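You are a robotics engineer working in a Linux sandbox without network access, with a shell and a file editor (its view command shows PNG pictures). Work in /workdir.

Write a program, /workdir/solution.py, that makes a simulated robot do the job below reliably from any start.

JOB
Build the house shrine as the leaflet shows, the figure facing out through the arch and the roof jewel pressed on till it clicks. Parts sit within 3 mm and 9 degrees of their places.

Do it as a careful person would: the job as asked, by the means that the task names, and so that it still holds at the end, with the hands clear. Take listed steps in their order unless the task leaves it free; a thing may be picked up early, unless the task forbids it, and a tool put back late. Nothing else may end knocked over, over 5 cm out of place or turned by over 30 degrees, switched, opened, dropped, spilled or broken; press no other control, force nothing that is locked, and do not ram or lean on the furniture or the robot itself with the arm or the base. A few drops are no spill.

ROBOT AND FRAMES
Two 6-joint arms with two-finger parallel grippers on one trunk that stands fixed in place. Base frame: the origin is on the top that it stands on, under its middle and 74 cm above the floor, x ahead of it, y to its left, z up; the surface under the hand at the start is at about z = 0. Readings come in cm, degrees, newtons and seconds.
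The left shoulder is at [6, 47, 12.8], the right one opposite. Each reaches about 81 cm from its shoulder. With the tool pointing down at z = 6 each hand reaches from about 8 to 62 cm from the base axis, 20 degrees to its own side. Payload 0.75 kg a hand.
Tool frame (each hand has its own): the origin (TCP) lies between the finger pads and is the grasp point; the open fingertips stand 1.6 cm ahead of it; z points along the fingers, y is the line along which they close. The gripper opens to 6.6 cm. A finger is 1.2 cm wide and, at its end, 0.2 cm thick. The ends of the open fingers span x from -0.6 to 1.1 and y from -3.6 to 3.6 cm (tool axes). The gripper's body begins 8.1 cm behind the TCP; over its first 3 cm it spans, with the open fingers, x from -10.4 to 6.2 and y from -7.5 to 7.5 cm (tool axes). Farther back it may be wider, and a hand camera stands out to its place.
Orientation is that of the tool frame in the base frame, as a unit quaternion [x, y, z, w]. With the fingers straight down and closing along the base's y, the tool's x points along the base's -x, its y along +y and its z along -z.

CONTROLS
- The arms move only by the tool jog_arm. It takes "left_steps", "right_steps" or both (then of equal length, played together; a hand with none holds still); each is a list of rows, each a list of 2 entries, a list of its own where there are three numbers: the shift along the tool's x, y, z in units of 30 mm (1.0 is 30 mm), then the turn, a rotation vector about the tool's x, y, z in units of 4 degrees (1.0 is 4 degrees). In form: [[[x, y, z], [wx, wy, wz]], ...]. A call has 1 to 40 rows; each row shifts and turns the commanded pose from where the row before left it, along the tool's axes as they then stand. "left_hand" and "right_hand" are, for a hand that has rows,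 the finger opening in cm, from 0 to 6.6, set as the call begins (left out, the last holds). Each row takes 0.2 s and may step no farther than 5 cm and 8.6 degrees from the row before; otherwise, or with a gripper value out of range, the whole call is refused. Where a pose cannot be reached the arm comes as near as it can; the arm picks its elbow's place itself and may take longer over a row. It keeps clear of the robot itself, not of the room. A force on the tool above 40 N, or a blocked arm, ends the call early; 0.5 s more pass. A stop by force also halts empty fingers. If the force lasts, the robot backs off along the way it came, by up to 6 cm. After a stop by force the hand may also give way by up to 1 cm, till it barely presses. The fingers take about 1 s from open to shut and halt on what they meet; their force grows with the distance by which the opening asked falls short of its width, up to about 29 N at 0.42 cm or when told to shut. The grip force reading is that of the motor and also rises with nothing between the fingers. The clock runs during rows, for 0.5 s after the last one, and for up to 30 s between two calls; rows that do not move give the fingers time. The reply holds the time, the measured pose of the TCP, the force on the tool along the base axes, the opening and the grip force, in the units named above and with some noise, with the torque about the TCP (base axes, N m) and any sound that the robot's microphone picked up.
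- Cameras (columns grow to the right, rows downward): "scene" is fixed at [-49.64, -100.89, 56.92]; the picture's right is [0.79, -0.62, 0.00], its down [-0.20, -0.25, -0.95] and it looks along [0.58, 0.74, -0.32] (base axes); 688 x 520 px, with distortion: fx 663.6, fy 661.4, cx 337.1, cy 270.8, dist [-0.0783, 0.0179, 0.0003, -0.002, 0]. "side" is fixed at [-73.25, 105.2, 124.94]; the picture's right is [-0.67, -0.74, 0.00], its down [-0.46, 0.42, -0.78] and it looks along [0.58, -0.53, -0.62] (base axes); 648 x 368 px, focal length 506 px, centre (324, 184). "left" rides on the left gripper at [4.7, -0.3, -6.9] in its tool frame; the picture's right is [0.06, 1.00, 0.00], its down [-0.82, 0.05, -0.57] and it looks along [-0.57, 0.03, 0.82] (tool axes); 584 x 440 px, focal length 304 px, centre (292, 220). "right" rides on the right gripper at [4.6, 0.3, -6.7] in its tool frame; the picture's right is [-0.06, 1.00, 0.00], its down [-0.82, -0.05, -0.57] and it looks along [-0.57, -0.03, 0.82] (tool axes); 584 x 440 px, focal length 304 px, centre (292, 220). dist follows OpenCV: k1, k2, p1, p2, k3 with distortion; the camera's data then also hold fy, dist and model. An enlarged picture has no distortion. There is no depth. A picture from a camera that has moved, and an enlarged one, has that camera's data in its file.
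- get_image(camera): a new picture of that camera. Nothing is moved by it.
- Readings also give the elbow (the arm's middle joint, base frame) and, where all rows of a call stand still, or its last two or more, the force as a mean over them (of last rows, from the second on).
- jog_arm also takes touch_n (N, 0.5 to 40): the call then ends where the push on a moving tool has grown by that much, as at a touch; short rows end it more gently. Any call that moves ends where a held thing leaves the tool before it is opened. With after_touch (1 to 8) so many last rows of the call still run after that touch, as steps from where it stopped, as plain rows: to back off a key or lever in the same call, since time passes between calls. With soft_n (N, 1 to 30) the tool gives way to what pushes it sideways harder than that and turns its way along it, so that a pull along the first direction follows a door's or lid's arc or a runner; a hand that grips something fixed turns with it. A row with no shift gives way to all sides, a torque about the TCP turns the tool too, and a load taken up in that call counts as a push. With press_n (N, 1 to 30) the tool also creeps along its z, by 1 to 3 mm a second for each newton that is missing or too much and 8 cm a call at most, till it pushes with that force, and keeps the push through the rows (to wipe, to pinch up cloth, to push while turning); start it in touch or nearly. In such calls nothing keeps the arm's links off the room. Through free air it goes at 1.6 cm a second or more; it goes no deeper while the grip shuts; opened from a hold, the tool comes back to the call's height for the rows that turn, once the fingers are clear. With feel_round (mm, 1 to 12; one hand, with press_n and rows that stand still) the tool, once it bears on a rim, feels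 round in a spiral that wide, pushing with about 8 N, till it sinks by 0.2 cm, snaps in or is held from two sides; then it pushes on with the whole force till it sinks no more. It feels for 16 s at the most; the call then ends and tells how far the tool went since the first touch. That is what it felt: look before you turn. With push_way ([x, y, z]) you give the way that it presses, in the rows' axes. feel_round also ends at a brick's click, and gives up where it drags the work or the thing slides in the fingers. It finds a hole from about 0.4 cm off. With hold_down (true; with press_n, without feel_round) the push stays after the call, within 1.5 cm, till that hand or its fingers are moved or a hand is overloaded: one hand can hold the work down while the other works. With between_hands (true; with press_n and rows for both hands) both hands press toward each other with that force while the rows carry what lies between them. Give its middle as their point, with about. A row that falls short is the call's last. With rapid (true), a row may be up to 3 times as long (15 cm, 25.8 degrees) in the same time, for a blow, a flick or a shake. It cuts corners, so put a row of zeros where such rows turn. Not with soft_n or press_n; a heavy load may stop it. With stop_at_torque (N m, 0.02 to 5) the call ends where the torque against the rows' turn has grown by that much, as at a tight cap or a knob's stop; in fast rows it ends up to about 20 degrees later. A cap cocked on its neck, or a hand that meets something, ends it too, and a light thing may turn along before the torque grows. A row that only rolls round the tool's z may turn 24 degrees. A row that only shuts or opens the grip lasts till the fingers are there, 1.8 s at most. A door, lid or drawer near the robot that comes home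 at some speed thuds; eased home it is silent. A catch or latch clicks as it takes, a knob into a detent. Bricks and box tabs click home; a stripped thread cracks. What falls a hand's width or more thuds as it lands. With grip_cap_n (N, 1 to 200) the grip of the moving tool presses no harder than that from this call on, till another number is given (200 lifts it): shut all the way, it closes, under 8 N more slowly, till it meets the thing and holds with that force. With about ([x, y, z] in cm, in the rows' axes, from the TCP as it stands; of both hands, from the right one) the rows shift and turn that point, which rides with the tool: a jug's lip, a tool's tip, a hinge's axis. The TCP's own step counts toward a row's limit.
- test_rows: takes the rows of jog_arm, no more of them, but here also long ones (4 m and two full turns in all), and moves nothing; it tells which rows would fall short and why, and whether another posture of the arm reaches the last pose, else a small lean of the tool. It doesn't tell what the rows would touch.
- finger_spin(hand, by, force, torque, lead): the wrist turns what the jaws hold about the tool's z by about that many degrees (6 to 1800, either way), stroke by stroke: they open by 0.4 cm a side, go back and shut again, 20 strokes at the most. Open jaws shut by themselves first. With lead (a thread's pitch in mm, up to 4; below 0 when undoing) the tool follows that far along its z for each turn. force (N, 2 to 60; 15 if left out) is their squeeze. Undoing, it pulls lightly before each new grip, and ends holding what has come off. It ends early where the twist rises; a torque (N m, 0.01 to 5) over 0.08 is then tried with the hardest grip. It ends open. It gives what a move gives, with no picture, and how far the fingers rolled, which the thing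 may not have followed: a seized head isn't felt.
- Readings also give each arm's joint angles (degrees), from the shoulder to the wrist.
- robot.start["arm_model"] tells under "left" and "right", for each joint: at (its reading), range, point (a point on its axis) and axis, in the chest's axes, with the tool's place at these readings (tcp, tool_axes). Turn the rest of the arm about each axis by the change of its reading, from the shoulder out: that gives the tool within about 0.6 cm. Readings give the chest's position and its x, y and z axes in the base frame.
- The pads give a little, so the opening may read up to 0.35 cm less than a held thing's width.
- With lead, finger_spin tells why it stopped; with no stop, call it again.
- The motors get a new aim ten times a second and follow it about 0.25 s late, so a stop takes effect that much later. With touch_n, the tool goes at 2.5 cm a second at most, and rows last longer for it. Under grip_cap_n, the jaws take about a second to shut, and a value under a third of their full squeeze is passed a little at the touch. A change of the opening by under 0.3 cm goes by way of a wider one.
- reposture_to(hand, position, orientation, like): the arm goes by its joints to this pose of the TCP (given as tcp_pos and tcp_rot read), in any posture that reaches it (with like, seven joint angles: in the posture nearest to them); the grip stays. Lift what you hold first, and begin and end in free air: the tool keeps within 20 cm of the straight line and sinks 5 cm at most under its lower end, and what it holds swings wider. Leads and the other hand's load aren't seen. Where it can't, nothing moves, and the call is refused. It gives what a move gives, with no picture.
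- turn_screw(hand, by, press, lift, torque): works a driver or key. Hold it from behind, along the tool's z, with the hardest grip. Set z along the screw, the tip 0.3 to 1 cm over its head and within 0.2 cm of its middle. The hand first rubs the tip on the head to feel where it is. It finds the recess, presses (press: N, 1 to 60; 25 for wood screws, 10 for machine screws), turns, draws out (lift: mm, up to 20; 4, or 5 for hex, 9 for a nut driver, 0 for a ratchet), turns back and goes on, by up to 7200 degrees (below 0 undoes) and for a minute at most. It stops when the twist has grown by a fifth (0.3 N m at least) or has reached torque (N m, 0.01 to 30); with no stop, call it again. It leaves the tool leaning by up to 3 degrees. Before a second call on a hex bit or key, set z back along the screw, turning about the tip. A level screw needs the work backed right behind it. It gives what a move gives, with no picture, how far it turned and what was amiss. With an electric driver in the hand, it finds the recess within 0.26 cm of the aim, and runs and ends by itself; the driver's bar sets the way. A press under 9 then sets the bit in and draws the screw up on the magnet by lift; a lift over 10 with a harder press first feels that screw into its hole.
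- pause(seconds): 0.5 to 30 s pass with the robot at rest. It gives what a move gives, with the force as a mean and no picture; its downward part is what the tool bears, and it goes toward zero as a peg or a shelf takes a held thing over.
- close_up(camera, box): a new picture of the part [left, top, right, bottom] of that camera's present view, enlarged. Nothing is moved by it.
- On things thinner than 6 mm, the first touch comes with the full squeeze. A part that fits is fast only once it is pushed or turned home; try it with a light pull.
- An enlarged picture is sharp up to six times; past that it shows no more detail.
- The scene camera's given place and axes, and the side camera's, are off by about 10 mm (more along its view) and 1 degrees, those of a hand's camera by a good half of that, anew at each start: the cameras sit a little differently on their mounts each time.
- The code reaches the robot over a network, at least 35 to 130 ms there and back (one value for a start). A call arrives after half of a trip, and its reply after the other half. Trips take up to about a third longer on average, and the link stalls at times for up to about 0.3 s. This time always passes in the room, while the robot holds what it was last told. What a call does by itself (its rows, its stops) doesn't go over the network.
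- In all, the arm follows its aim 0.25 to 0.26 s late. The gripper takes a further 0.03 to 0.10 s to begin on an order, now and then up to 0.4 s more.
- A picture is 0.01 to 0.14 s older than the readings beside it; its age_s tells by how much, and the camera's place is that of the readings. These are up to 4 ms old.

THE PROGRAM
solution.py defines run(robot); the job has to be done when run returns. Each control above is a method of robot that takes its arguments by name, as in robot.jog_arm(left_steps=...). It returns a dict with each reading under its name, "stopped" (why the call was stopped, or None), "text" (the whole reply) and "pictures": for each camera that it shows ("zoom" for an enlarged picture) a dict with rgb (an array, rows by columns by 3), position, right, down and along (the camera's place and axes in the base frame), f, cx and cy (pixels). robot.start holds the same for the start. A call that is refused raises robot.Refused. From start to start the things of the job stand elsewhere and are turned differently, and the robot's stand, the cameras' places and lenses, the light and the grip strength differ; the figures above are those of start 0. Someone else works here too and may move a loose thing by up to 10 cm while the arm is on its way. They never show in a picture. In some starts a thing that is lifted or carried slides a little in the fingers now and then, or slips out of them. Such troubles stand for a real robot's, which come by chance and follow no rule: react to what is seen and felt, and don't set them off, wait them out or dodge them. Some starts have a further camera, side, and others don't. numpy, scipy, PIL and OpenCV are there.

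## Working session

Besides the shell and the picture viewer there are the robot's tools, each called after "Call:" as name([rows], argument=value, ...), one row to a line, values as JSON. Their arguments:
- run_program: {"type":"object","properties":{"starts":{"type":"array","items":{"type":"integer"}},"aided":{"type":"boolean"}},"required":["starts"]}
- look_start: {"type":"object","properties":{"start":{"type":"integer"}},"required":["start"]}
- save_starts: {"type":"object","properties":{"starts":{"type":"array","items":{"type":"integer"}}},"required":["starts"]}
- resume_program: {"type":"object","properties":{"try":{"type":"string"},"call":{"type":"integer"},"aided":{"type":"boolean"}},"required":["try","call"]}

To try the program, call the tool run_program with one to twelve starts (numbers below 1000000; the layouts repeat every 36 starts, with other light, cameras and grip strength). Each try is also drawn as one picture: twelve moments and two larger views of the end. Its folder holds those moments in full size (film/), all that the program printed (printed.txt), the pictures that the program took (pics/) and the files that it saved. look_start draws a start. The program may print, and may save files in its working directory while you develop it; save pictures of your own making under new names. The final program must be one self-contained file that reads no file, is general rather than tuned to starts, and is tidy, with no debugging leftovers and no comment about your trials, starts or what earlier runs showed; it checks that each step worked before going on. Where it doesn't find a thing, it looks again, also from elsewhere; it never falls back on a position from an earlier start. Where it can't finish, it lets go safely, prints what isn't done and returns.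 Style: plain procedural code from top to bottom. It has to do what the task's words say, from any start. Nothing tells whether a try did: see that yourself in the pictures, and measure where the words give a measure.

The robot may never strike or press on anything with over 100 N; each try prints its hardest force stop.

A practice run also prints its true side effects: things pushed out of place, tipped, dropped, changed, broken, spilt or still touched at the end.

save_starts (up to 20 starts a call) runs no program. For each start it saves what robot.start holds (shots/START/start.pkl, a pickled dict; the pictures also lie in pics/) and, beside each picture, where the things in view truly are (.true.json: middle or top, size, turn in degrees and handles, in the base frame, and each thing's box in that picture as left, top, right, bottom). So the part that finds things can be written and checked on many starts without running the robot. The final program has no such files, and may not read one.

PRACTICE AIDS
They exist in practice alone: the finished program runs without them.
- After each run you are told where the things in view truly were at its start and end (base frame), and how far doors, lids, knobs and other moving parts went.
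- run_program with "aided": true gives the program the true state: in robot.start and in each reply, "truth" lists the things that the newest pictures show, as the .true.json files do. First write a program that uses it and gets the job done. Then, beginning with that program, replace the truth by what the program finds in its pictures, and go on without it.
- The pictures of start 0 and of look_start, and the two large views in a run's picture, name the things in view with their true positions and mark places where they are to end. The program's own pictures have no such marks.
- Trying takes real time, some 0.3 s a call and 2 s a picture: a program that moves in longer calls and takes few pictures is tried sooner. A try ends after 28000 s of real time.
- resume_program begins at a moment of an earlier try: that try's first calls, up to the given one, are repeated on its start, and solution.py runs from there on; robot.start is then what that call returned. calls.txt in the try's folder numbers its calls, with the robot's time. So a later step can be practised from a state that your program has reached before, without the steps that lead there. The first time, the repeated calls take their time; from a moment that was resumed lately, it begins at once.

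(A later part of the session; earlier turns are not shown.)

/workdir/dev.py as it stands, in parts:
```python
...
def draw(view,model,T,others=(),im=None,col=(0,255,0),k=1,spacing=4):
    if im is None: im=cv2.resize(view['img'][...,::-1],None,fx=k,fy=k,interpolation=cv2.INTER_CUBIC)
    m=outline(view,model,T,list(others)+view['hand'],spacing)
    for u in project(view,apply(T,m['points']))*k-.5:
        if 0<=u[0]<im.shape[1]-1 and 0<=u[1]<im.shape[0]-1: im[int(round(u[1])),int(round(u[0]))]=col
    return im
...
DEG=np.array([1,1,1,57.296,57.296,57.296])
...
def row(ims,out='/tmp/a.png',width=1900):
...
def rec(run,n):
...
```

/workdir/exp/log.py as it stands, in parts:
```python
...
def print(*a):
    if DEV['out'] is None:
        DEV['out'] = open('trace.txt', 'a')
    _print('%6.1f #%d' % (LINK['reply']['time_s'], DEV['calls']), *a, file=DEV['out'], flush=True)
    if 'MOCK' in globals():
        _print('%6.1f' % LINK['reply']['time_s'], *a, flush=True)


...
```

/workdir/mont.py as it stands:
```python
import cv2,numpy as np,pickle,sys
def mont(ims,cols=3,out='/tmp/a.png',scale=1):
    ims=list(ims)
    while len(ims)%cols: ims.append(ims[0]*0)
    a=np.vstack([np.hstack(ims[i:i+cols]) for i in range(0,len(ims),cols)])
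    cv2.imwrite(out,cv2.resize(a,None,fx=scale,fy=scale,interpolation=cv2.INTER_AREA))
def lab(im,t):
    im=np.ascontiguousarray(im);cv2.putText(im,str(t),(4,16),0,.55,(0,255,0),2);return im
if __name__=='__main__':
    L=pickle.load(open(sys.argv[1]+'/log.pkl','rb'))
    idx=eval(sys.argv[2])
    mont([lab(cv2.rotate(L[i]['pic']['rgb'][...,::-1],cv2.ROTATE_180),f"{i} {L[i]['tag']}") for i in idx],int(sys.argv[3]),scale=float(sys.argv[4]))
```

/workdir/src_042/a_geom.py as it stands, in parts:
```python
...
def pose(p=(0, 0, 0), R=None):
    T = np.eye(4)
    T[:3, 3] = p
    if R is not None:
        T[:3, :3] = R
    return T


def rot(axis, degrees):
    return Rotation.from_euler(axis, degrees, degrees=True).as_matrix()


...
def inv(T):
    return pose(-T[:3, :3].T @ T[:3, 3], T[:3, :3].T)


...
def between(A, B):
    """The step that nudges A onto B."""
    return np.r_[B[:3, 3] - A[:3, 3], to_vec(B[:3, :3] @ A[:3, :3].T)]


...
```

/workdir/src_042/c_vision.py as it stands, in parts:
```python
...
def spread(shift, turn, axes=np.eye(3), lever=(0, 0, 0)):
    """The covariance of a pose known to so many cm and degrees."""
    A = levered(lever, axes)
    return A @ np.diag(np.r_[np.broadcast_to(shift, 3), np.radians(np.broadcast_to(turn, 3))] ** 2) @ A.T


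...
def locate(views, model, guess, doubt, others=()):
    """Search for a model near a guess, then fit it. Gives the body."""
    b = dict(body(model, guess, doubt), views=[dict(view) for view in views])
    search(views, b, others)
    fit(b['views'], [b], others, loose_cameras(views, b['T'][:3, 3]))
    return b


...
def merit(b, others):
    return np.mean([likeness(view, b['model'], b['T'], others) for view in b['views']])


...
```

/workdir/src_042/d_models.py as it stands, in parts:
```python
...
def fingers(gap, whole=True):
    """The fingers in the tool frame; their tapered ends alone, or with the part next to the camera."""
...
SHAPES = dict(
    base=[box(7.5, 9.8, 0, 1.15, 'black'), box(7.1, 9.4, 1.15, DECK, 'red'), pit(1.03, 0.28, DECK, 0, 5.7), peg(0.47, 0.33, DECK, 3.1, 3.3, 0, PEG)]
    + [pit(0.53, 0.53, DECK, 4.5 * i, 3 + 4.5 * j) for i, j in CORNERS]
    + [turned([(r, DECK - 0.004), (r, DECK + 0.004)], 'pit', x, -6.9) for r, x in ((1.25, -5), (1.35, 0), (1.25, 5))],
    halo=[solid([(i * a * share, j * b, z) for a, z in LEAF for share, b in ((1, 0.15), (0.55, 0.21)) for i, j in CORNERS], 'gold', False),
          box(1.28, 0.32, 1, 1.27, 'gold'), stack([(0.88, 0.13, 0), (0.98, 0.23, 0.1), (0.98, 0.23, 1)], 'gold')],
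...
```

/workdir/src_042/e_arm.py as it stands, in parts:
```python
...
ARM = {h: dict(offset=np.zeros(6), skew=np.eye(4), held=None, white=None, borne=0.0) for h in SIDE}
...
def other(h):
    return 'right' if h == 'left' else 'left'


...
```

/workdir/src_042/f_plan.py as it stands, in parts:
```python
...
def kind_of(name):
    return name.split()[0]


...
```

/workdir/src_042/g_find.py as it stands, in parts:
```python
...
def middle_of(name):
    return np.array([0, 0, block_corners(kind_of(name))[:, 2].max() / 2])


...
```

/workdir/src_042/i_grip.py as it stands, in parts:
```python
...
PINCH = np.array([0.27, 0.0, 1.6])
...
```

```bash
cd /workdir && cat dev.py | head -120; cat src/c_vision.py | sed -n 150,310p
```

```text
import pickle,glob,os,json
def load(names):
    for n in names: exec(compile(open(f'/workdir/src/{n}.py').read(),n,'exec'),globals())
load([os.path.basename(f)[:-3] for f in sorted(glob.glob('/workdir/src/*.py'))])
from mont import mont,lab
np.set_printoptions(precision=2,suppress=True,linewidth=170)
def white(im):
    a=im[:200].reshape(-1,3).astype(np.float32);k=(a.max(1)-a.min(1)<.25*a.mean(1))&(a.mean(1)>60)&(a.mean(1)<200)
    return np.median(a[k],0) if k.sum()>500 else np.float32([125,122,116])
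def mkview(p,hand=(),w=None):
    R=np.c_[p['right'],p['down'],p['along']];U,_,V=np.linalg.svd(R)
    return dict(T=pose(p['position'],U@V),f=p['f'],c=np.array([p['cx'],p['cy']]),img=p['rgb'],layers={},hand=list(hand),white=white(p['rgb']) if w is None else w)
def draw(view,model,T,others=(),im=None,col=(0,255,0),k=1,spacing=4):
    if im is None: im=cv2.resize(view['img'][...,::-1],None,fx=k,fy=k,interpolation=cv2.INTER_CUBIC)
    m=outline(view,model,T,list(others)+view['hand'],spacing)
    for u in project(view,apply(T,m['points']))*k-.5:
        if 0<=u[0]<im.shape[1]-1 and 0<=u[1]<im.shape[0]-1: im[int(round(u[1])),int(round(u[0]))]=col
    return im
def fit_dims(build,P,free,views,poses,reaches=(8,5,3,2.5,2),prior=None,others=None,sig=.5):
    "joint fit of dimensions and one pose per view"
    P=dict(P);P0=dict(P);poses=list(poses);G=list(poses);prior=spread(2,8) if prior is None else prior
    nf=len(free)
    for reach in reaches:
        M=build(P);dM=[build({**P,k:P[k]+1e-3}) for k in free]
        n=nf+6*len(views);H=np.zeros((n,n));g=np.zeros(n);info=[]
        for i,k in enumerate(free): H[i,i]+=1/sig**2; g[i]+=(P0[k]-P[k])/sig**2
        for v,view in enumerate(views):
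            T=poses[v];m=outline(view,M,T,view['hand']+(others(v,T) if others else []),4);tg,w=match(view,m,T,reach)
            pts=apply(T,m['points']);miss=np.sum((tg-project(view,pts))*m['across'],1)
            Jp=pixel_rates(view,pts,m['across'],T[:3,3])
            J=np.zeros((len(miss),n));J[:,nf+6*v:nf+6*v+6]=Jp
            for i,Mi in enumerate(dM):
                p=np.array([Mi[s[0]]['points'][s[1]]*(1-t)+Mi[s[0]]['points'][s[2]]*t for s,t in zip(m['source'],m['t'])])
                J[:,i]=np.sum(((p-m['points'])/1e-3)@T[:3,:3].T*Jp[:,:3],1)
            ww=w/(1+(miss/(.4*reach))**2)**2/4
            H+=J.T@(J*ww[:,None]);g+=J.T@(ww*miss)
            s=slice(nf+6*v,nf+6*v+6);H[s,s]+=prior;g[s]+=prior@between(T,G[v])
            info.append(round(float(np.mean(w*(abs(miss)<1.5))),2))
        x=np.linalg.solve(H,g)
        for i,k in enumerate(free): P[k]+=x[i]
        poses=[nudge(T,x[nf+6*v:nf+6*v+6]) for v,T in enumerate(poses)]
    sd=np.sqrt(np.diag(np.linalg.inv(H)))
    print({k:f'{P[k]:.3f}({sd[i]:.3f})' for i,k in enumerate(free)},info)
    return P,poses
def pnp(view,obj,pix):
    K=np.array([[view['f'],0,view['c'][0]],[0,view['f'],view['c'][1]],[0,0,1]])
    ok,r,t=cv2.solvePnP(np.array(obj,float),np.array(pix,float),K,None,flags=cv2.SOLVEPNP_SQPNP)
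    return view['T']@pose(t.ravel(),from_vec(r.ravel()))
def search2d(view,model,T,radius=40,others=()):
    m=outline(view,model,T,list(others)+view['hand']);at=project(view,apply(T,m['points']))
    off,raw=edge_strength(view,m,at,radius*1.45);raw=raw/(raw+.05)
    g=np.arange(-radius,radius+1,2.);S=np.stack(np.meshgrid(g,g),-1).reshape(-1,2)
    k=np.clip(np.round((S@m['across'].T-off[0])/(off[1]-off[0])).astype(int),0,len(off)-1)
    s=S[raw[np.arange(len(at)),k].mean(1).argmax()]
    c=apply(T,m['points']).mean(0);r=from_vec(np.cross(unit(c-view['T'][:3,3]),unit(rays(view,project(view,c)+s))))
    e=view['T'][:3,3];return pose(e-r@e,r)@T
def fit_dims2(build,P,free,groups,poses,prior,reaches=(8,5,3,2.5,2),sig=.5,guess=None,others=None):
    "groups: list of lists of views sharing one pose; build(P,view)"
    P=dict(P);P0=dict(P);poses=list(poses);G=list(guess or poses);nf=len(free)
    for reach in reaches:
        n=nf+6*len(groups);H=np.zeros((n,n));g=np.zeros(n);info=[]
        for i,k in enumerate(free): H[i,i]+=1/sig**2; g[i]+=(P0[k]-P[k])/sig**2
        for v,grp in enumerate(groups):
            T=poses[v];s=slice(nf+6*v,nf+6*v+6);H[s,s]+=prior;g[s]+=prior@between(T,G[v]);sh=[]
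            for view in grp:
                M=build(P,view);dM=[build({**P,k:P[k]+1e-3},view) for k in free]
                m=outline(view,M,T,view['hand']+(others(view,T) if others else []),4)
                if len(m['t'])<3: continue
                tg,w=match(view,m,T,reach)
                pts=apply(T,m['points']);miss=np.sum((tg-project(view,pts))*m['across'],1)
                Jp=pixel_rates(view,pts,m['across'],T[:3,3])
                J=np.zeros((len(miss),n));J[:,s]=Jp
                for i,Mi in enumerate(dM):
                    p=np.array([Mi[s_[0]]['points'][s_[1]]*(1-t)+Mi[s_[0]]['points'][s_[2]]*t for s_,t in zip(m['source'],m['t'])])
                    J[:,i]=np.sum(((p-m['points'])/1e-3)@T[:3,:3].T*Jp[:,:3],1)
                ww=w/(1+(miss/(.4*reach))**2)**2/4
                H+=J.T@(J*ww[:,None]);g+=J.T@(ww*miss);sh.append(np.mean(w*(abs(miss)<1.5)))
            info.append(round(float(np.mean(sh)),2))
        x=np.linalg.solve(H,g)
        for i,k in enumerate(free): P[k]+=x[i]
        poses=[nudge(T,x[nf+6*v:nf+6*v+6]) for v,T in enumerate(poses)]
    sd=np.sqrt(np.diag(np.linalg.inv(H)))
    print(' '.join(f'{k}={P[k]:.3f}({sd[i]:.3f})' for i,k in enumerate(free)),info)
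    return P,poses
def readT(r,h): return pose(r[h+'_tcp_pos'],Rotation.from_quat(r[h+'_tcp_rot']).as_matrix())
DEG=np.array([1,1,1,57.296,57.296,57.296])
MOUNT0={h:pose((4.7,-0.28*s,-6.85),Rotation.from_euler('ZYZ',[176.55*s,35.1,-90],degrees=True).as_matrix()) for h,s in SIDE.items()}
def fit_mount(ls,h):
    "ls: log entries; returns camera pose in tool frame"
    T=None
    vs=[]
    for l in ls:
        v=mkview(l['pic']);v['T']=np.eye(4);v['img']=v['img'][:265];vs.append((v,l['r'][h+'_finger_gap']))
    F=[solid(apply(inv(MOUNT0[h]),p['points']),'black',False) for p in fingers(vs[0][1],False)]
    T,s,_=locate([v for v,g in vs],F,np.eye(4),spread((.4,.4,.8),.5))
    return MOUNT0[h]@inv(T),s
def restore(path):
    "load a log of e6 kind: sets ARM/SHOULDER/THINGS, returns log with usable views"
    L=pickle.load(open(path if path.endswith('.pkl') else path+'/log.pkl','rb'))
    for h in SIDE: ARM[h].update(L['ARM'][h]); SHOULDER[h][:]=L['SHOULDER'][h]
    THINGS.clear(); THINGS.update(L['THINGS'])
    for k in ('views','close'):
        for v in L.get(k) or []:
            v['layers']={}; v['hand']=[(fingers(v['gap']),forward(v['arm'],v['read']+ARM[v['arm']]['offset']))]
    return L
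_LOGS={}
def closeup(s,i,run='015'):
    "view i of a start, and the pose of its part"
    if (s,run) not in _LOGS: _LOGS[s,run]=restore(f'runs/{run}_start{s}')
    L=_LOGS[s,run];v=L['close'][i]
    for h in SIDE: ARM[h].update(L['ARM'][h]); SHOULDER[h][:]=L['SHOULDER'][h]
    if 'P' not in v:
        if v['held']:
            tool=forward(other(v['arm']),v['partner']);v['P']=tool@v['held'][1];v['hand']=v['hand']+[(fingers(v['pgap']),tool)]
        elif v['own']: v['P']=v['hand'][0][1]@v['own'][1]
        else: v['P']=L['THINGS'].get(v['name'],v['T0'])
    return v,v['P']
def rect(v,T,w,z0,z1,k=80,axis=None,off=0,step=.5):
    e=apply(inv(T),v['T'][:3,3]);n=unit(e*(1,1,0)) if axis is None else np.array(axis,float)*np.sign(np.dot(axis,e));u=np.cross((0,0,1),n)
    X,Z=np.meshgrid(np.arange(-w,w,1/k)+.5/k,np.arange(z1,z0,-1/k)-.5/k)


def spread(shift, turn, axes=np.eye(3), lever=(0, 0, 0)):
    """The covariance of a pose known to so many cm and degrees."""
    A = levered(lever, axes)
    return A @ np.diag(np.r_[np.broadcast_to(shift, 3), np.radians(np.broadcast_to(turn, 3))] ** 2) @ A.T


def body(model, T, doubt):
    """A model to be fitted, with the guess at its pose and that guess's covariance."""
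    return dict(model=model, T=T, guess=T, doubt=doubt, held=False, share=0.0)


def placed(b, view):
    """A body's pose when the picture was taken: a held one has drifted with its hand since."""
    return view['drift'] @ b['T'] if b['held'] else b['T']


def move_view(view, M):
    view['T'], view['hand'] = M @ view['T'], [(model, M @ T) for model, T in view['hand']]


def loose_cameras(views, point):
    """Bodies by which several views may give a little about a point."""
    return [body(None, pose(point), spread(0.15, 0.35)) for _ in views if len(views) > 1]


def fit(views, bodies, others=(), cameras=(), reaches=(6, 4, 3, 2.5)):
    """Refine the bodies' poses, and those of the cameras if given, on the edges of the views. A held body comes first, and
    rides with the last camera. Each body is told the share of its edges that was found. Gives the covariance of all poses."""
    everything = bodies + list(cameras)
    links = np.eye(6 * len(everything))
    if bodies[0]['held']:
        links[:6, -6:] = -levered((cameras[-1]['T'] - bodies[0]['T'])[:3, 3])
    prior = links.T @ block_diag(*[np.linalg.inv(b['doubt']) for b in everything]) @ links
    for reach in reaches:
        found = []
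        for (i, b), (j, view) in product(enumerate(bodies), enumerate(views)):
            rest = [(c['model'], c['T']) for c in bodies if c is not b]
            marks = outline(view, b['model'], placed(b, view), rest + list(others) + view['hand'])
            if len(marks['t']) > 5 and (i == 0 or view['anchored']):
                found.append((i, j, marks) + match(view, marks, placed(b, view), reach))
        for _ in range(4):
            H, g = prior.copy(), prior @ np.concatenate([between(b['T'], b['guess']) for b in everything])
            tally = np.zeros((len(bodies), len(views), 2))
            for i, j, marks, target, weight in found:
                T = placed(bodies[i], views[j])
                points = apply(T, marks['points'])
                miss = np.sum((target - project(views[j], points)) * marks['across'], axis=1)
                J = np.zeros((len(miss), len(everything), 6))
                J[:, i] = pixel_rates(views[j], points, marks['across'], T[:3, 3])
                J[:, i, 3:] -= np.outer(marks['round'] * (J[:, i, 3:] @ T[:3, 2]), T[:3, 2])
                if cameras:
                    J[:, len(bodies) + j] = -pixel_rates(views[j], points, marks['across'], cameras[j]['T'][:3, 3])
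                J, w = J.reshape(len(miss), -1), weight / (1 + (miss / (0.3 * reach)) ** 2) ** 2 / (1.0 + 0.02 * len(miss))
                H, g = H + J.T @ (J * w[:, None]), g + J.T @ (w * miss)
                tally[i, j] = np.sum(weight * (np.abs(miss) < 1.5)), len(miss)
            for n, (b, step) in enumerate(zip(everything, np.linalg.solve(H, g).reshape(-1, 6))):
                b['T'], before = nudge(b['T'], step), b['T']
                if n >= len(bodies):
                    move_view(views[n - len(bodies)], b['T'] @ inv(before))
    for b, counts in zip(bodies, tally):
        b['share'], b['counts'] = counts[:, 0].sum() / max(counts[:, 1].sum(), 10), counts
    return np.linalg.inv(H)


def ramp(x, low, high):
    return np.clip((x - low) / (high - low), 0, 1)


def lighting(view):
    """For each pixel, the share of the usual light that falls round it."""
    coarse = cv2.resize(np.float32(view['img']) / view['white'], None, fx=18 / view['f'], fy=18 / view['f'], interpolation=cv2.INTER_AREA)
    return cv2.resize(np.clip(percentile_filter(coarse.max(2), 75, 9), 0.55, 1), view['img'].shape[1::-1])


def sharp_tints(view):
    r, g, b = cv2.split(cv2.GaussianBlur(view['img'].astype(np.float32), (0, 0), 0.7) / view['white'])
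    warm, sunny = (r - g) / (r + g + 0.25), (g - b) / (g + b + 0.25)
    lit = ramp(r, 0.36, 0.5)
    red = ramp(warm, 0.08, 0.16) * ramp(warm - 0.8 * sunny, -0.02, 0.04) * lit
    yellow = ramp(sunny, 0.05, 0.11) * (lit - red)
    dark = ramp(-(r + g + b) / 3 / lighting(view), -0.66, -0.46) * (1 - red - yellow)
    return cv2.merge([red, yellow, dark, ramp(b, 0.9, 1.6)])


def tints(view, blur):
    """How reddish, yellowish, dark and bright each pixel is."""
    return cached(view, ('tints', blur), lambda: cv2.GaussianBlur(cached(view, 'tints', lambda: sharp_tints(view)), (0, 0), blur))


def agreement(view, marks, T, steps, width):
    """For each step of the pose, how well the tints on both sides of the outline suit the model, and how marked an edge lies between them."""
    use = slice(None, None, 1 + len(marks['t']) // 160)
    arms, kinds, step = marks['points'][use] @ T[:3, :3].T, marks['kinds'][use], marks['step'][use]
    if len(arms) < 4:
        return np.zeros((2, len(steps)))
    turns = Rotation.from_rotvec(steps[:, 3:]).as_matrix()
    at = np.float32(project(view, arms @ turns.transpose(0, 2, 1) + (T[:3, 3] + steps[:, :3])[:, None]))
    across, blur = np.float32(marks['across'][use] * width), round(width * 0.5, 1)
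    inside = np.all((at > 0) & (at < view['img'].shape[1::-1]), axis=2)
    wanted = np.diff(np.eye(4)[kinds] * (1, 1, 1, 0), axis=1)[:, 0]
    size = np.abs(wanted).sum(1, keepdims=True)
    change = sample(tints(view, blur), at + across) - sample(tints(view, blur), at - across)
    suits = np.sum(inside * np.einsum('hnk,nk->hn', change, np.float32(wanted / np.maximum(size, 1))), axis=1) / max(np.sum(size > 0), 1)
    ahead, behind = (sample(layer(view, blur), at + across * side) for side in (0.7, -0.7))
    raw = edge_likeness((ahead - behind) / ((ahead + behind)[..., :1] / 2 + 25), step)
    return np.array([suits, np.mean(inside * raw / (raw + 0.2), axis=1)])


def search(views, b, others=(), widths=(6, 4, 2.5, 1.6)):
    """Move a body to the pose near its guess whose outline best suits the pictures."""
    dice = np.random.default_rng(0)
    root, prior = np.linalg.cholesky(b['doubt']).T, np.linalg.inv(b['doubt'])
    steps = np.r_[np.zeros((1, 6)), dice.normal(size=(1500, 6)) @ root * dice.uniform(0.5, 1.4, (1500, 1))]
    for n, width in enumerate(widths):
        T, here = b['T'], between(b['guess'], b['T'])
        suits, edges = np.mean([agreement(v, outline(v, b['model'], T, list(others) + v['hand']), T, steps - here, width) for v in views], axis=0)
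        order = np.argsort(0.004 * np.sum(steps @ prior * steps, axis=1) - 0.6 * suits - edges)[:20]
        b['T'], b['suits'], elite = nudge(b['guess'], steps[order[0]]), suits[order[0]], steps[order]
        steps = np.r_[elite, np.repeat(elite, 30, axis=0) + dice.normal(size=(600, 6)) @ root * 0.35 * 0.55 ** n]


def locate(views, model, guess, doubt, others=()):
    """Search for a model near a guess, then fit it. Gives the body."""
    b = dict(body(model, guess, doubt), views=[dict(view) for view in views])
    search(views, b, others)
    fit(b['views'], [b], others, loose_cameras(views, b['T'][:3, 3]))
    return b


def likeness(view, model, T, others):
    """How well a posed model explains the edges and the tints of a picture."""
    scene, size = list(others) + view['hand'], np.array(view['img'].shape[1::-1])
    marks = outline(view, model, T, scene, 3)
    if len(marks['t']) < 6:
        return 0.0
    at = project(view, apply(T, marks['points']))
    edges = edge_strength(view, marks, at, 1.5)[1].max(1)
    pixels = np.stack(np.meshgrid(*np.linspace(*np.clip([at.min(0) - 6, at.max(0) + 6], 1, size - 1), 32).T), -1)
    _, owner, stuff, _ = cast(view, pixels.reshape(-1, 2), [(model, T)] + scene)
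    wrong = np.abs(sample(tints(view, 1.0), pixels).reshape(-1, 4) - np.eye(4)[KINDS[stuff]]) @ (2, 4, 0, 0)
    return np.mean(edges / (edges + 0.03)) - np.mean(wrong * (owner == 0))


def merit(b, others):
    return np.mean([likeness(view, b['model'], b['T'], others) for view in b['views']])


def recognise(views, model, guess, doubt, yaws, others=()):
    """Locate a model at each of several turns about its own axis; gives the likeliest body."""
    first = locate(views, model, guess, doubt, others)
    if len(yaws) == 1:
        return first
    lean = 0.3 if lean_of(guess) < 8 else 2.0
    doubt = spread(np.minimum(np.sqrt(np.diag(doubt)[:3]), 0.25), 0) + spread(0, (lean, lean, 5), first['T'][:3, :3])
    found = [locate(views, model, first['T'] @ flat(0, 0, 0, yaw), doubt, others) for yaw in yaws]
    best = max(found, key=lambda b: merit(b, others))
    best['guess'] = best['T']
    fit(best['views'], [best], others, loose_cameras(views, best['T'][:3, 3]), (4, 4, 3, 2.5))
    return best
```

```bash
cd /workdir && sed -n 120,200p dev.py; cat > t.py <<'E'
from dev import *
ims=[]
for run,n in (('042_start8033',22),('042_start8033',27),('042_start8029',20)):
    r=rec(run,n); v=r['views'][0]; name=r['name']; T=r['guess']
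    h=other(v['arm']); giver=[(fingers(ARM[h]['gap']),ARM[h]['tool'])]
    im=draw(v,SHAPES[kind_of(name)],T,giver,col=(255,0,0))
    for sh,tu in ((0.3,2.5),(0.6,6),(0.8,10)):
        b=locate([v],SHAPES[kind_of(name)],T,spread(sh,tu,lever=T[:3,:3]@middle_of(name)),giver)
        print(run,n,sh,tu,'%.2f %.2f'%(b['share'],b['suits']),between(T,b['T'])*DEG)
    ims.append(draw(v,SHAPES[kind_of(name)],b['T'],giver,im=im))
row(ims)
E
python t.py
```

```text
    X,Z=np.meshgrid(np.arange(-w,w,1/k)+.5/k,np.arange(z1,z0,-1/k)-.5/k)
    im=sample(v['img'][...,::-1].copy(),project(v,apply(T,X[...,None]*u+Z[...,None]*np.array([0,0,1])+n*off)))
    im=np.uint8(255*(im/255.)**.75);g=im.copy()
    for x in np.arange(-np.floor(w),w,step): cv2.line(g,(int((x+w)*k),0),(int((x+w)*k),im.shape[0]),(0,255,0) if abs(x-round(x))<.01 else (255,200,0))
    for z in np.arange(np.ceil(z0),z1,step):
        cv2.line(g,(0,int((z1-z)*k)),(im.shape[1],int((z1-z)*k)),(0,255,0) if abs(z-round(z))<.01 else (255,200,0))
    im=cv2.addWeighted(im,.65,g,.35,0)
    for z in np.arange(np.ceil(z0),z1): cv2.putText(im,'%d'%z,(2,int((z1-z)*k)-2),0,.45,(255,255,255))
    cv2.putText(im,'el%d'%np.degrees(np.arcsin(unit(e-(0,0,(z0+z1)/2))[2])),(im.shape[1]-60,14),0,.5,(0,0,255),2)
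    return im
def row(ims,out='/tmp/a.png',width=1900):
    rows,cur=[],[]
    for im in ims:
        if cur and sum(i.shape[1]+4 for i in cur)+im.shape[1]>width: rows.append(cur);cur=[]
        cur.append(im)
    rows.append(cur);R=[]
    for r in rows:
        H=max(i.shape[0] for i in r);a=np.hstack([cv2.copyMakeBorder(i,0,H-i.shape[0]+4,0,4,0) for i in r]);R.append(cv2.copyMakeBorder(a,0,0,0,max(0,width+4-a.shape[1]),0)[:,:width+4])
    cv2.imwrite(out,np.vstack(R))
def shrink(v,P,scale=30):
    k=min(1,scale*norm(P[:3,3]-v['T'][:3,3])/v['f'])
    return dict(v,img=cv2.resize(v['img'],None,fx=k,fy=k,interpolation=cv2.INTER_AREA),f=v['f']*k,c=v['c']*k,layers={})
def rec(run,n):
    "load a recorded gauge/sight: restores the state, returns the record with usable views"
    R=pickle.load(open(glob.glob(f'/workdir/runs/{run}/rec/{n:03d}_*')[0],'rb'));S=pickle.loads(R['state'])
    for h in SIDE: ARM[h].update(S['ARM'][h]); SHOULDER[h][:]=S['SHOULDER'][h]
    for k in ('THINGS','STORED','ROOM','LOST'): globals()[k].clear(); globals()[k].update(S.get(k,{}))
    for v in R['views']:
        v['img']=cv2.imdecode(v['img'],1);v['layers']={}
        if 'hands' in v: v['hand']=[(fingers(g),T) for g,T in zip((v['gap'],ARM[other(v['arm'])]['gap']),v['hands'])]
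        else: v['hand']=[(fingers(v['gap']),forward(v['arm'],v['read']+ARM[v['arm']]['offset']))]
    return R
def regauge(run,n,k=1,marks=True):
    "replay a record; gives the record, the pose and pictures with the fitted outlines"
    R=rec(run,n);ims=[];name=R['name'];M=SHAPES[kind_of(name)]
    if R['kind']!='gauge':
        o=owner_of(name);T=R['T'] if R['T'] is not None else R['guess']
        return R,T,[draw(v,whole(o),T,k=k) for v in R['views']]
    T=gauge(name,R['views'],R['guess'],R['doubt'],R['held'],R['least'],R['yaws'])
    for v in R['views']:
        sh=(whole('base',[name]),THINGS['base']);P=R['guess'] if T is None else T;P=v['drift']@P if R['held'] else P
        if not marks: ims.append(cv2.resize(v['img'][...,::-1],None,fx=k,fy=k,interpolation=cv2.INTER_CUBIC));continue
        im=draw(v,*sh,[(M,P)],col=(255,255,0),k=k);ims.append(draw(v,M,P,[sh],im=im,k=k))
    return R,T,ims
def state_of(run,tag):
    S=pickle.load(open(f'/workdir/runs/{run}/state_{tag}.pkl','rb'))
    for h in SIDE: ARM[h].update(S['ARM'][h]); SHOULDER[h][:]=S['SHOULDER'][h]
    for k in ('THINGS','STORED','ROOM','SEEN','LOST'): globals()[k].clear(); globals()[k].update(S[k])
    return S
def survey_views(run,n):
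    "views rebuilt from the pictures of a run, with the calibration of record n"
    import json,re
    rec(run,n);d=f'/workdir/runs/{run}/';views=[];P=lambda j:pose(j['position'],Rotation.from_matrix(np.c_[j['right'],j['down'],j['along']]).as_matrix())
    calls={int(l.split()[0].rstrip(':.')):l for l in open(d+'calls.txt') if l.split() and l.split()[0].rstrip(':.').isdigit()}
    mounts={h:pose((4.7,-.28*SIDE[h],-6.85),Rotation.from_euler('ZYZ',(176.55*SIDE[h],35.1,-90),degrees=True).as_matrix()) for h in SIDE}
    for p in sorted(glob.glob(d+'pics/*.json')):
        k,cam=os.path.basename(p)[:-5].split('_');k=int(k)
        if k==0: continue
        j=json.load(open(p));h=cam if cam in SIDE else ('left' if 'left' in calls.get(k,'') else 'right')
        q=inverse(h,moved(P(j)@inv(mounts[h]),SHOULDER[h]-NOMINAL[h]))+ARM[h]['offset'];tool=forward(h,q)
        img=cv2.imread(p[:-5]+'.png')[...,::-1].copy()
        views.append(dict(T=tool@ARM[h]['mount'],f=j['f'],c=np.array([j['cx'],j['cy']]),size=np.array(img.shape[1::-1]),img=img,layers={},arm=h,k=k,zoom=cam=='zoom',gap=6.6,hand=[(fingers(6.6),tool)],partner=home(other(h)),white=ARM[h]['white']))
    return views
042_start8033 22 0.3 2.5 0.23 0.03 [-0.21  0.22 -0.04 -2.32 -3.21 -4.54]
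042_start8033 22 0.6 6 0.31 0.18 [-0.65  0.9   1.42 -8.06 -4.65 10.29]
042_start8033 22 0.8 10 0.47 0.36 [  1.44  -0.25   1.49 -14.91 -27.     4.18]
042_start8033 27 0.3 2.5 0.77 0.51 [-0.03 -0.03 -0.    0.39 -0.04 -0.13]
042_start8033 27 0.6 6 0.74 0.49 [-0.31 -0.02 -0.01  0.4   1.39  0.27]
042_start8033 27 0.8 10 0.58 0.30 [-0.01  1.71  0.68  9.55 -0.   -0.13]
042_start8029 20 0.3 2.5 0.76 0.75 [ 0.22  0.2  -0.14  0.63  0.88  3.58]
042_start8029 20 0.6 6 0.76 0.71 [ 0.2   0.2  -0.17  1.05  1.34  3.47]
042_start8029 20 0.8 10 0.76 0.67 [ 0.18  0.21 -0.18  1.3   1.59  3.41]
```

View /tmp/a.png

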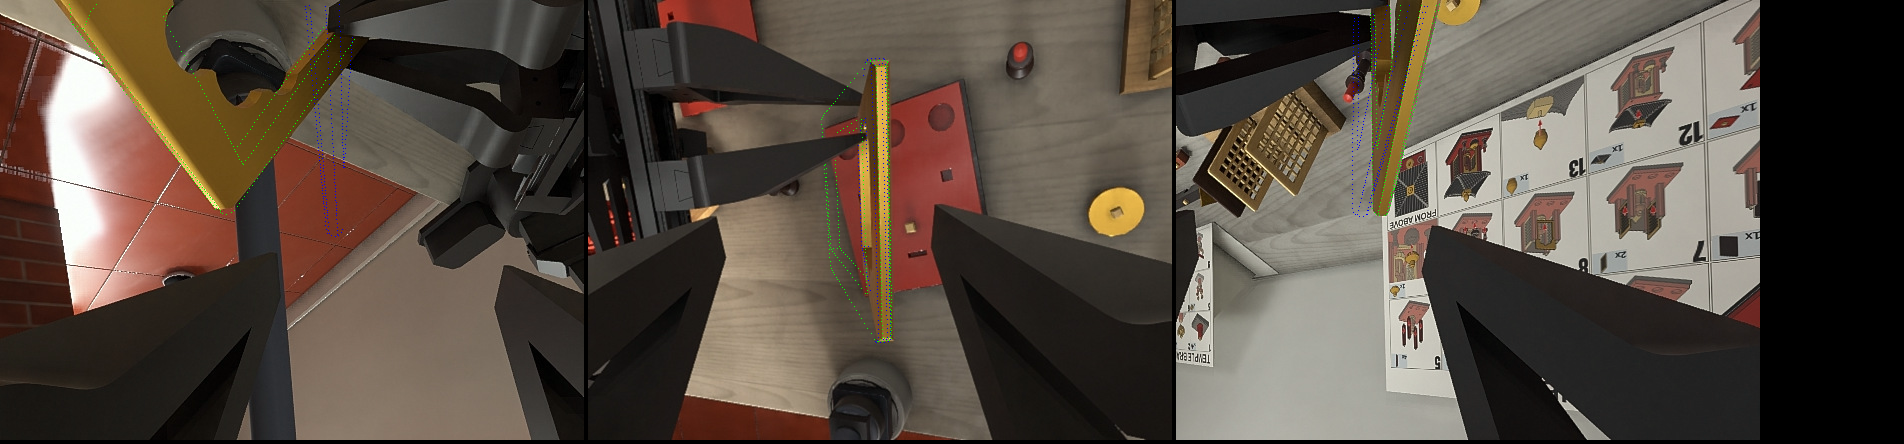

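```bash
cd /workdir && cat > t.py <<'E'
from dev import *
import time
ims=[]
L=[]
for run in sorted(glob.glob('runs/042_start*')):
    for f in sorted(glob.glob(run+'/rec/*pass*')):
        L.append((os.path.basename(run),int(os.path.basename(f)[:3])))
for run,n in L:
    r=rec(run,n); v=r['views'][0]; name=r['name']; T=r['guess']
    h=other(v['arm']); giver=[(fingers(ARM[h]['gap']),ARM[h]['tool'])]
    im=draw(v,SHAPES[kind_of(name)],T,giver,col=(255,0,0))
    pivot=ARM[h]['tool']@pose(PINCH); t=time.time(); F=[]
    for a in range(-60,61,10):
        P=pivot@pose(R=rot('y',a))@inv(pivot)@T
        b=locate([v],SHAPES[kind_of(name)],P,spread(0.3,3,lever=P[:3,:3]@middle_of(name)),giver)
        F.append(b)
    print(run,n,name,' '.join('%.2f/%.2f'%(b['share']+b['suits'],merit(b,giver)) for b in F),'%.1f'%(time.time()-t))
    b=max(F,key=lambda b:b['share']+b['suits']+merit(b,giver))
    print('   ',b['share'],between(T,b['T'])*DEG)
    ims.append(draw(v,SHAPES[kind_of(name)],b['T'],giver,im=im))
row(ims)
E
python t.py
```

```text
042_start8028 28 halo 0.18/-2.12 0.23/-1.92 0.20/-1.91 0.23/-1.69 0.32/-1.72 1.43/-0.66 1.48/-0.58 0.71/-0.28 0.43/-1.06 0.26/-1.76 0.20/-1.98 0.12/-2.10 0.18/-1.89 0.8
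    0.794364704805262 [-0.13  0.07 -0.    1.24  0.48 -0.52]
042_start8029 20 arch 0.47/-0.47 0.20/-1.09 0.38/-0.42 0.31/-0.51 0.48/-0.61 1.10/0.44 1.45/0.57 1.38/0.58 0.30/-0.72 0.29/-0.71 0.25/-0.73 0.23/-0.70 0.21/-0.78 0.8
    0.7616844955755739 [ 0.21  0.21 -0.14  0.74  0.99  3.56]
042_start8031 22 halo 0.12/-1.94 0.10/-1.90 0.13/-1.55 0.22/-1.69 0.23/-1.06 1.44/0.34 1.64/0.30 1.30/0.33 0.25/-1.01 0.14/-1.72 0.16/-2.05 0.21/-2.11 0.14/-2.05 0.7
    0.8806945338393702 [-0.02  0.   -0.02  1.24  0.71 -0.78]
042_start8033 22 arch 0.58/0.21 0.72/0.39 0.71/0.48 0.98/0.49 0.88/0.48 0.28/-0.97 0.22/-1.08 0.13/-1.57 0.16/-0.95 0.20/-0.86 0.23/-0.84 0.21/-0.80 0.25/-0.74 0.8
    0.5122165987568517 [  1.64  -0.45   1.73 -20.05 -26.25   6.63]
042_start8033 27 arch 0.27/-1.11 0.26/-1.12 0.51/-0.81 0.45/-0.95 0.70/-0.09 0.75/-0.11 1.30/0.43 1.27/0.42 0.45/-1.01 0.17/-0.92 0.14/-0.95 0.10/-0.95 0.08/-0.97 0.9
    0.7680827004568918 [-0.05  0.01 -0.12  0.41  0.18 -0.06]
042_start8035 21 halo 0.12/-2.25 0.11/-2.15 0.09/-2.06 0.10/-1.73 0.53/-0.75 0.98/-0.32 1.58/0.21 1.65/0.21 0.36/-1.85 0.07/-2.11 0.09/-2.02 0.11/-2.12 0.10/-2.28 0.8
    0.9710144927536232 [ 0.13 -0.14 -0.09  0.19  1.22  0.17]
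```

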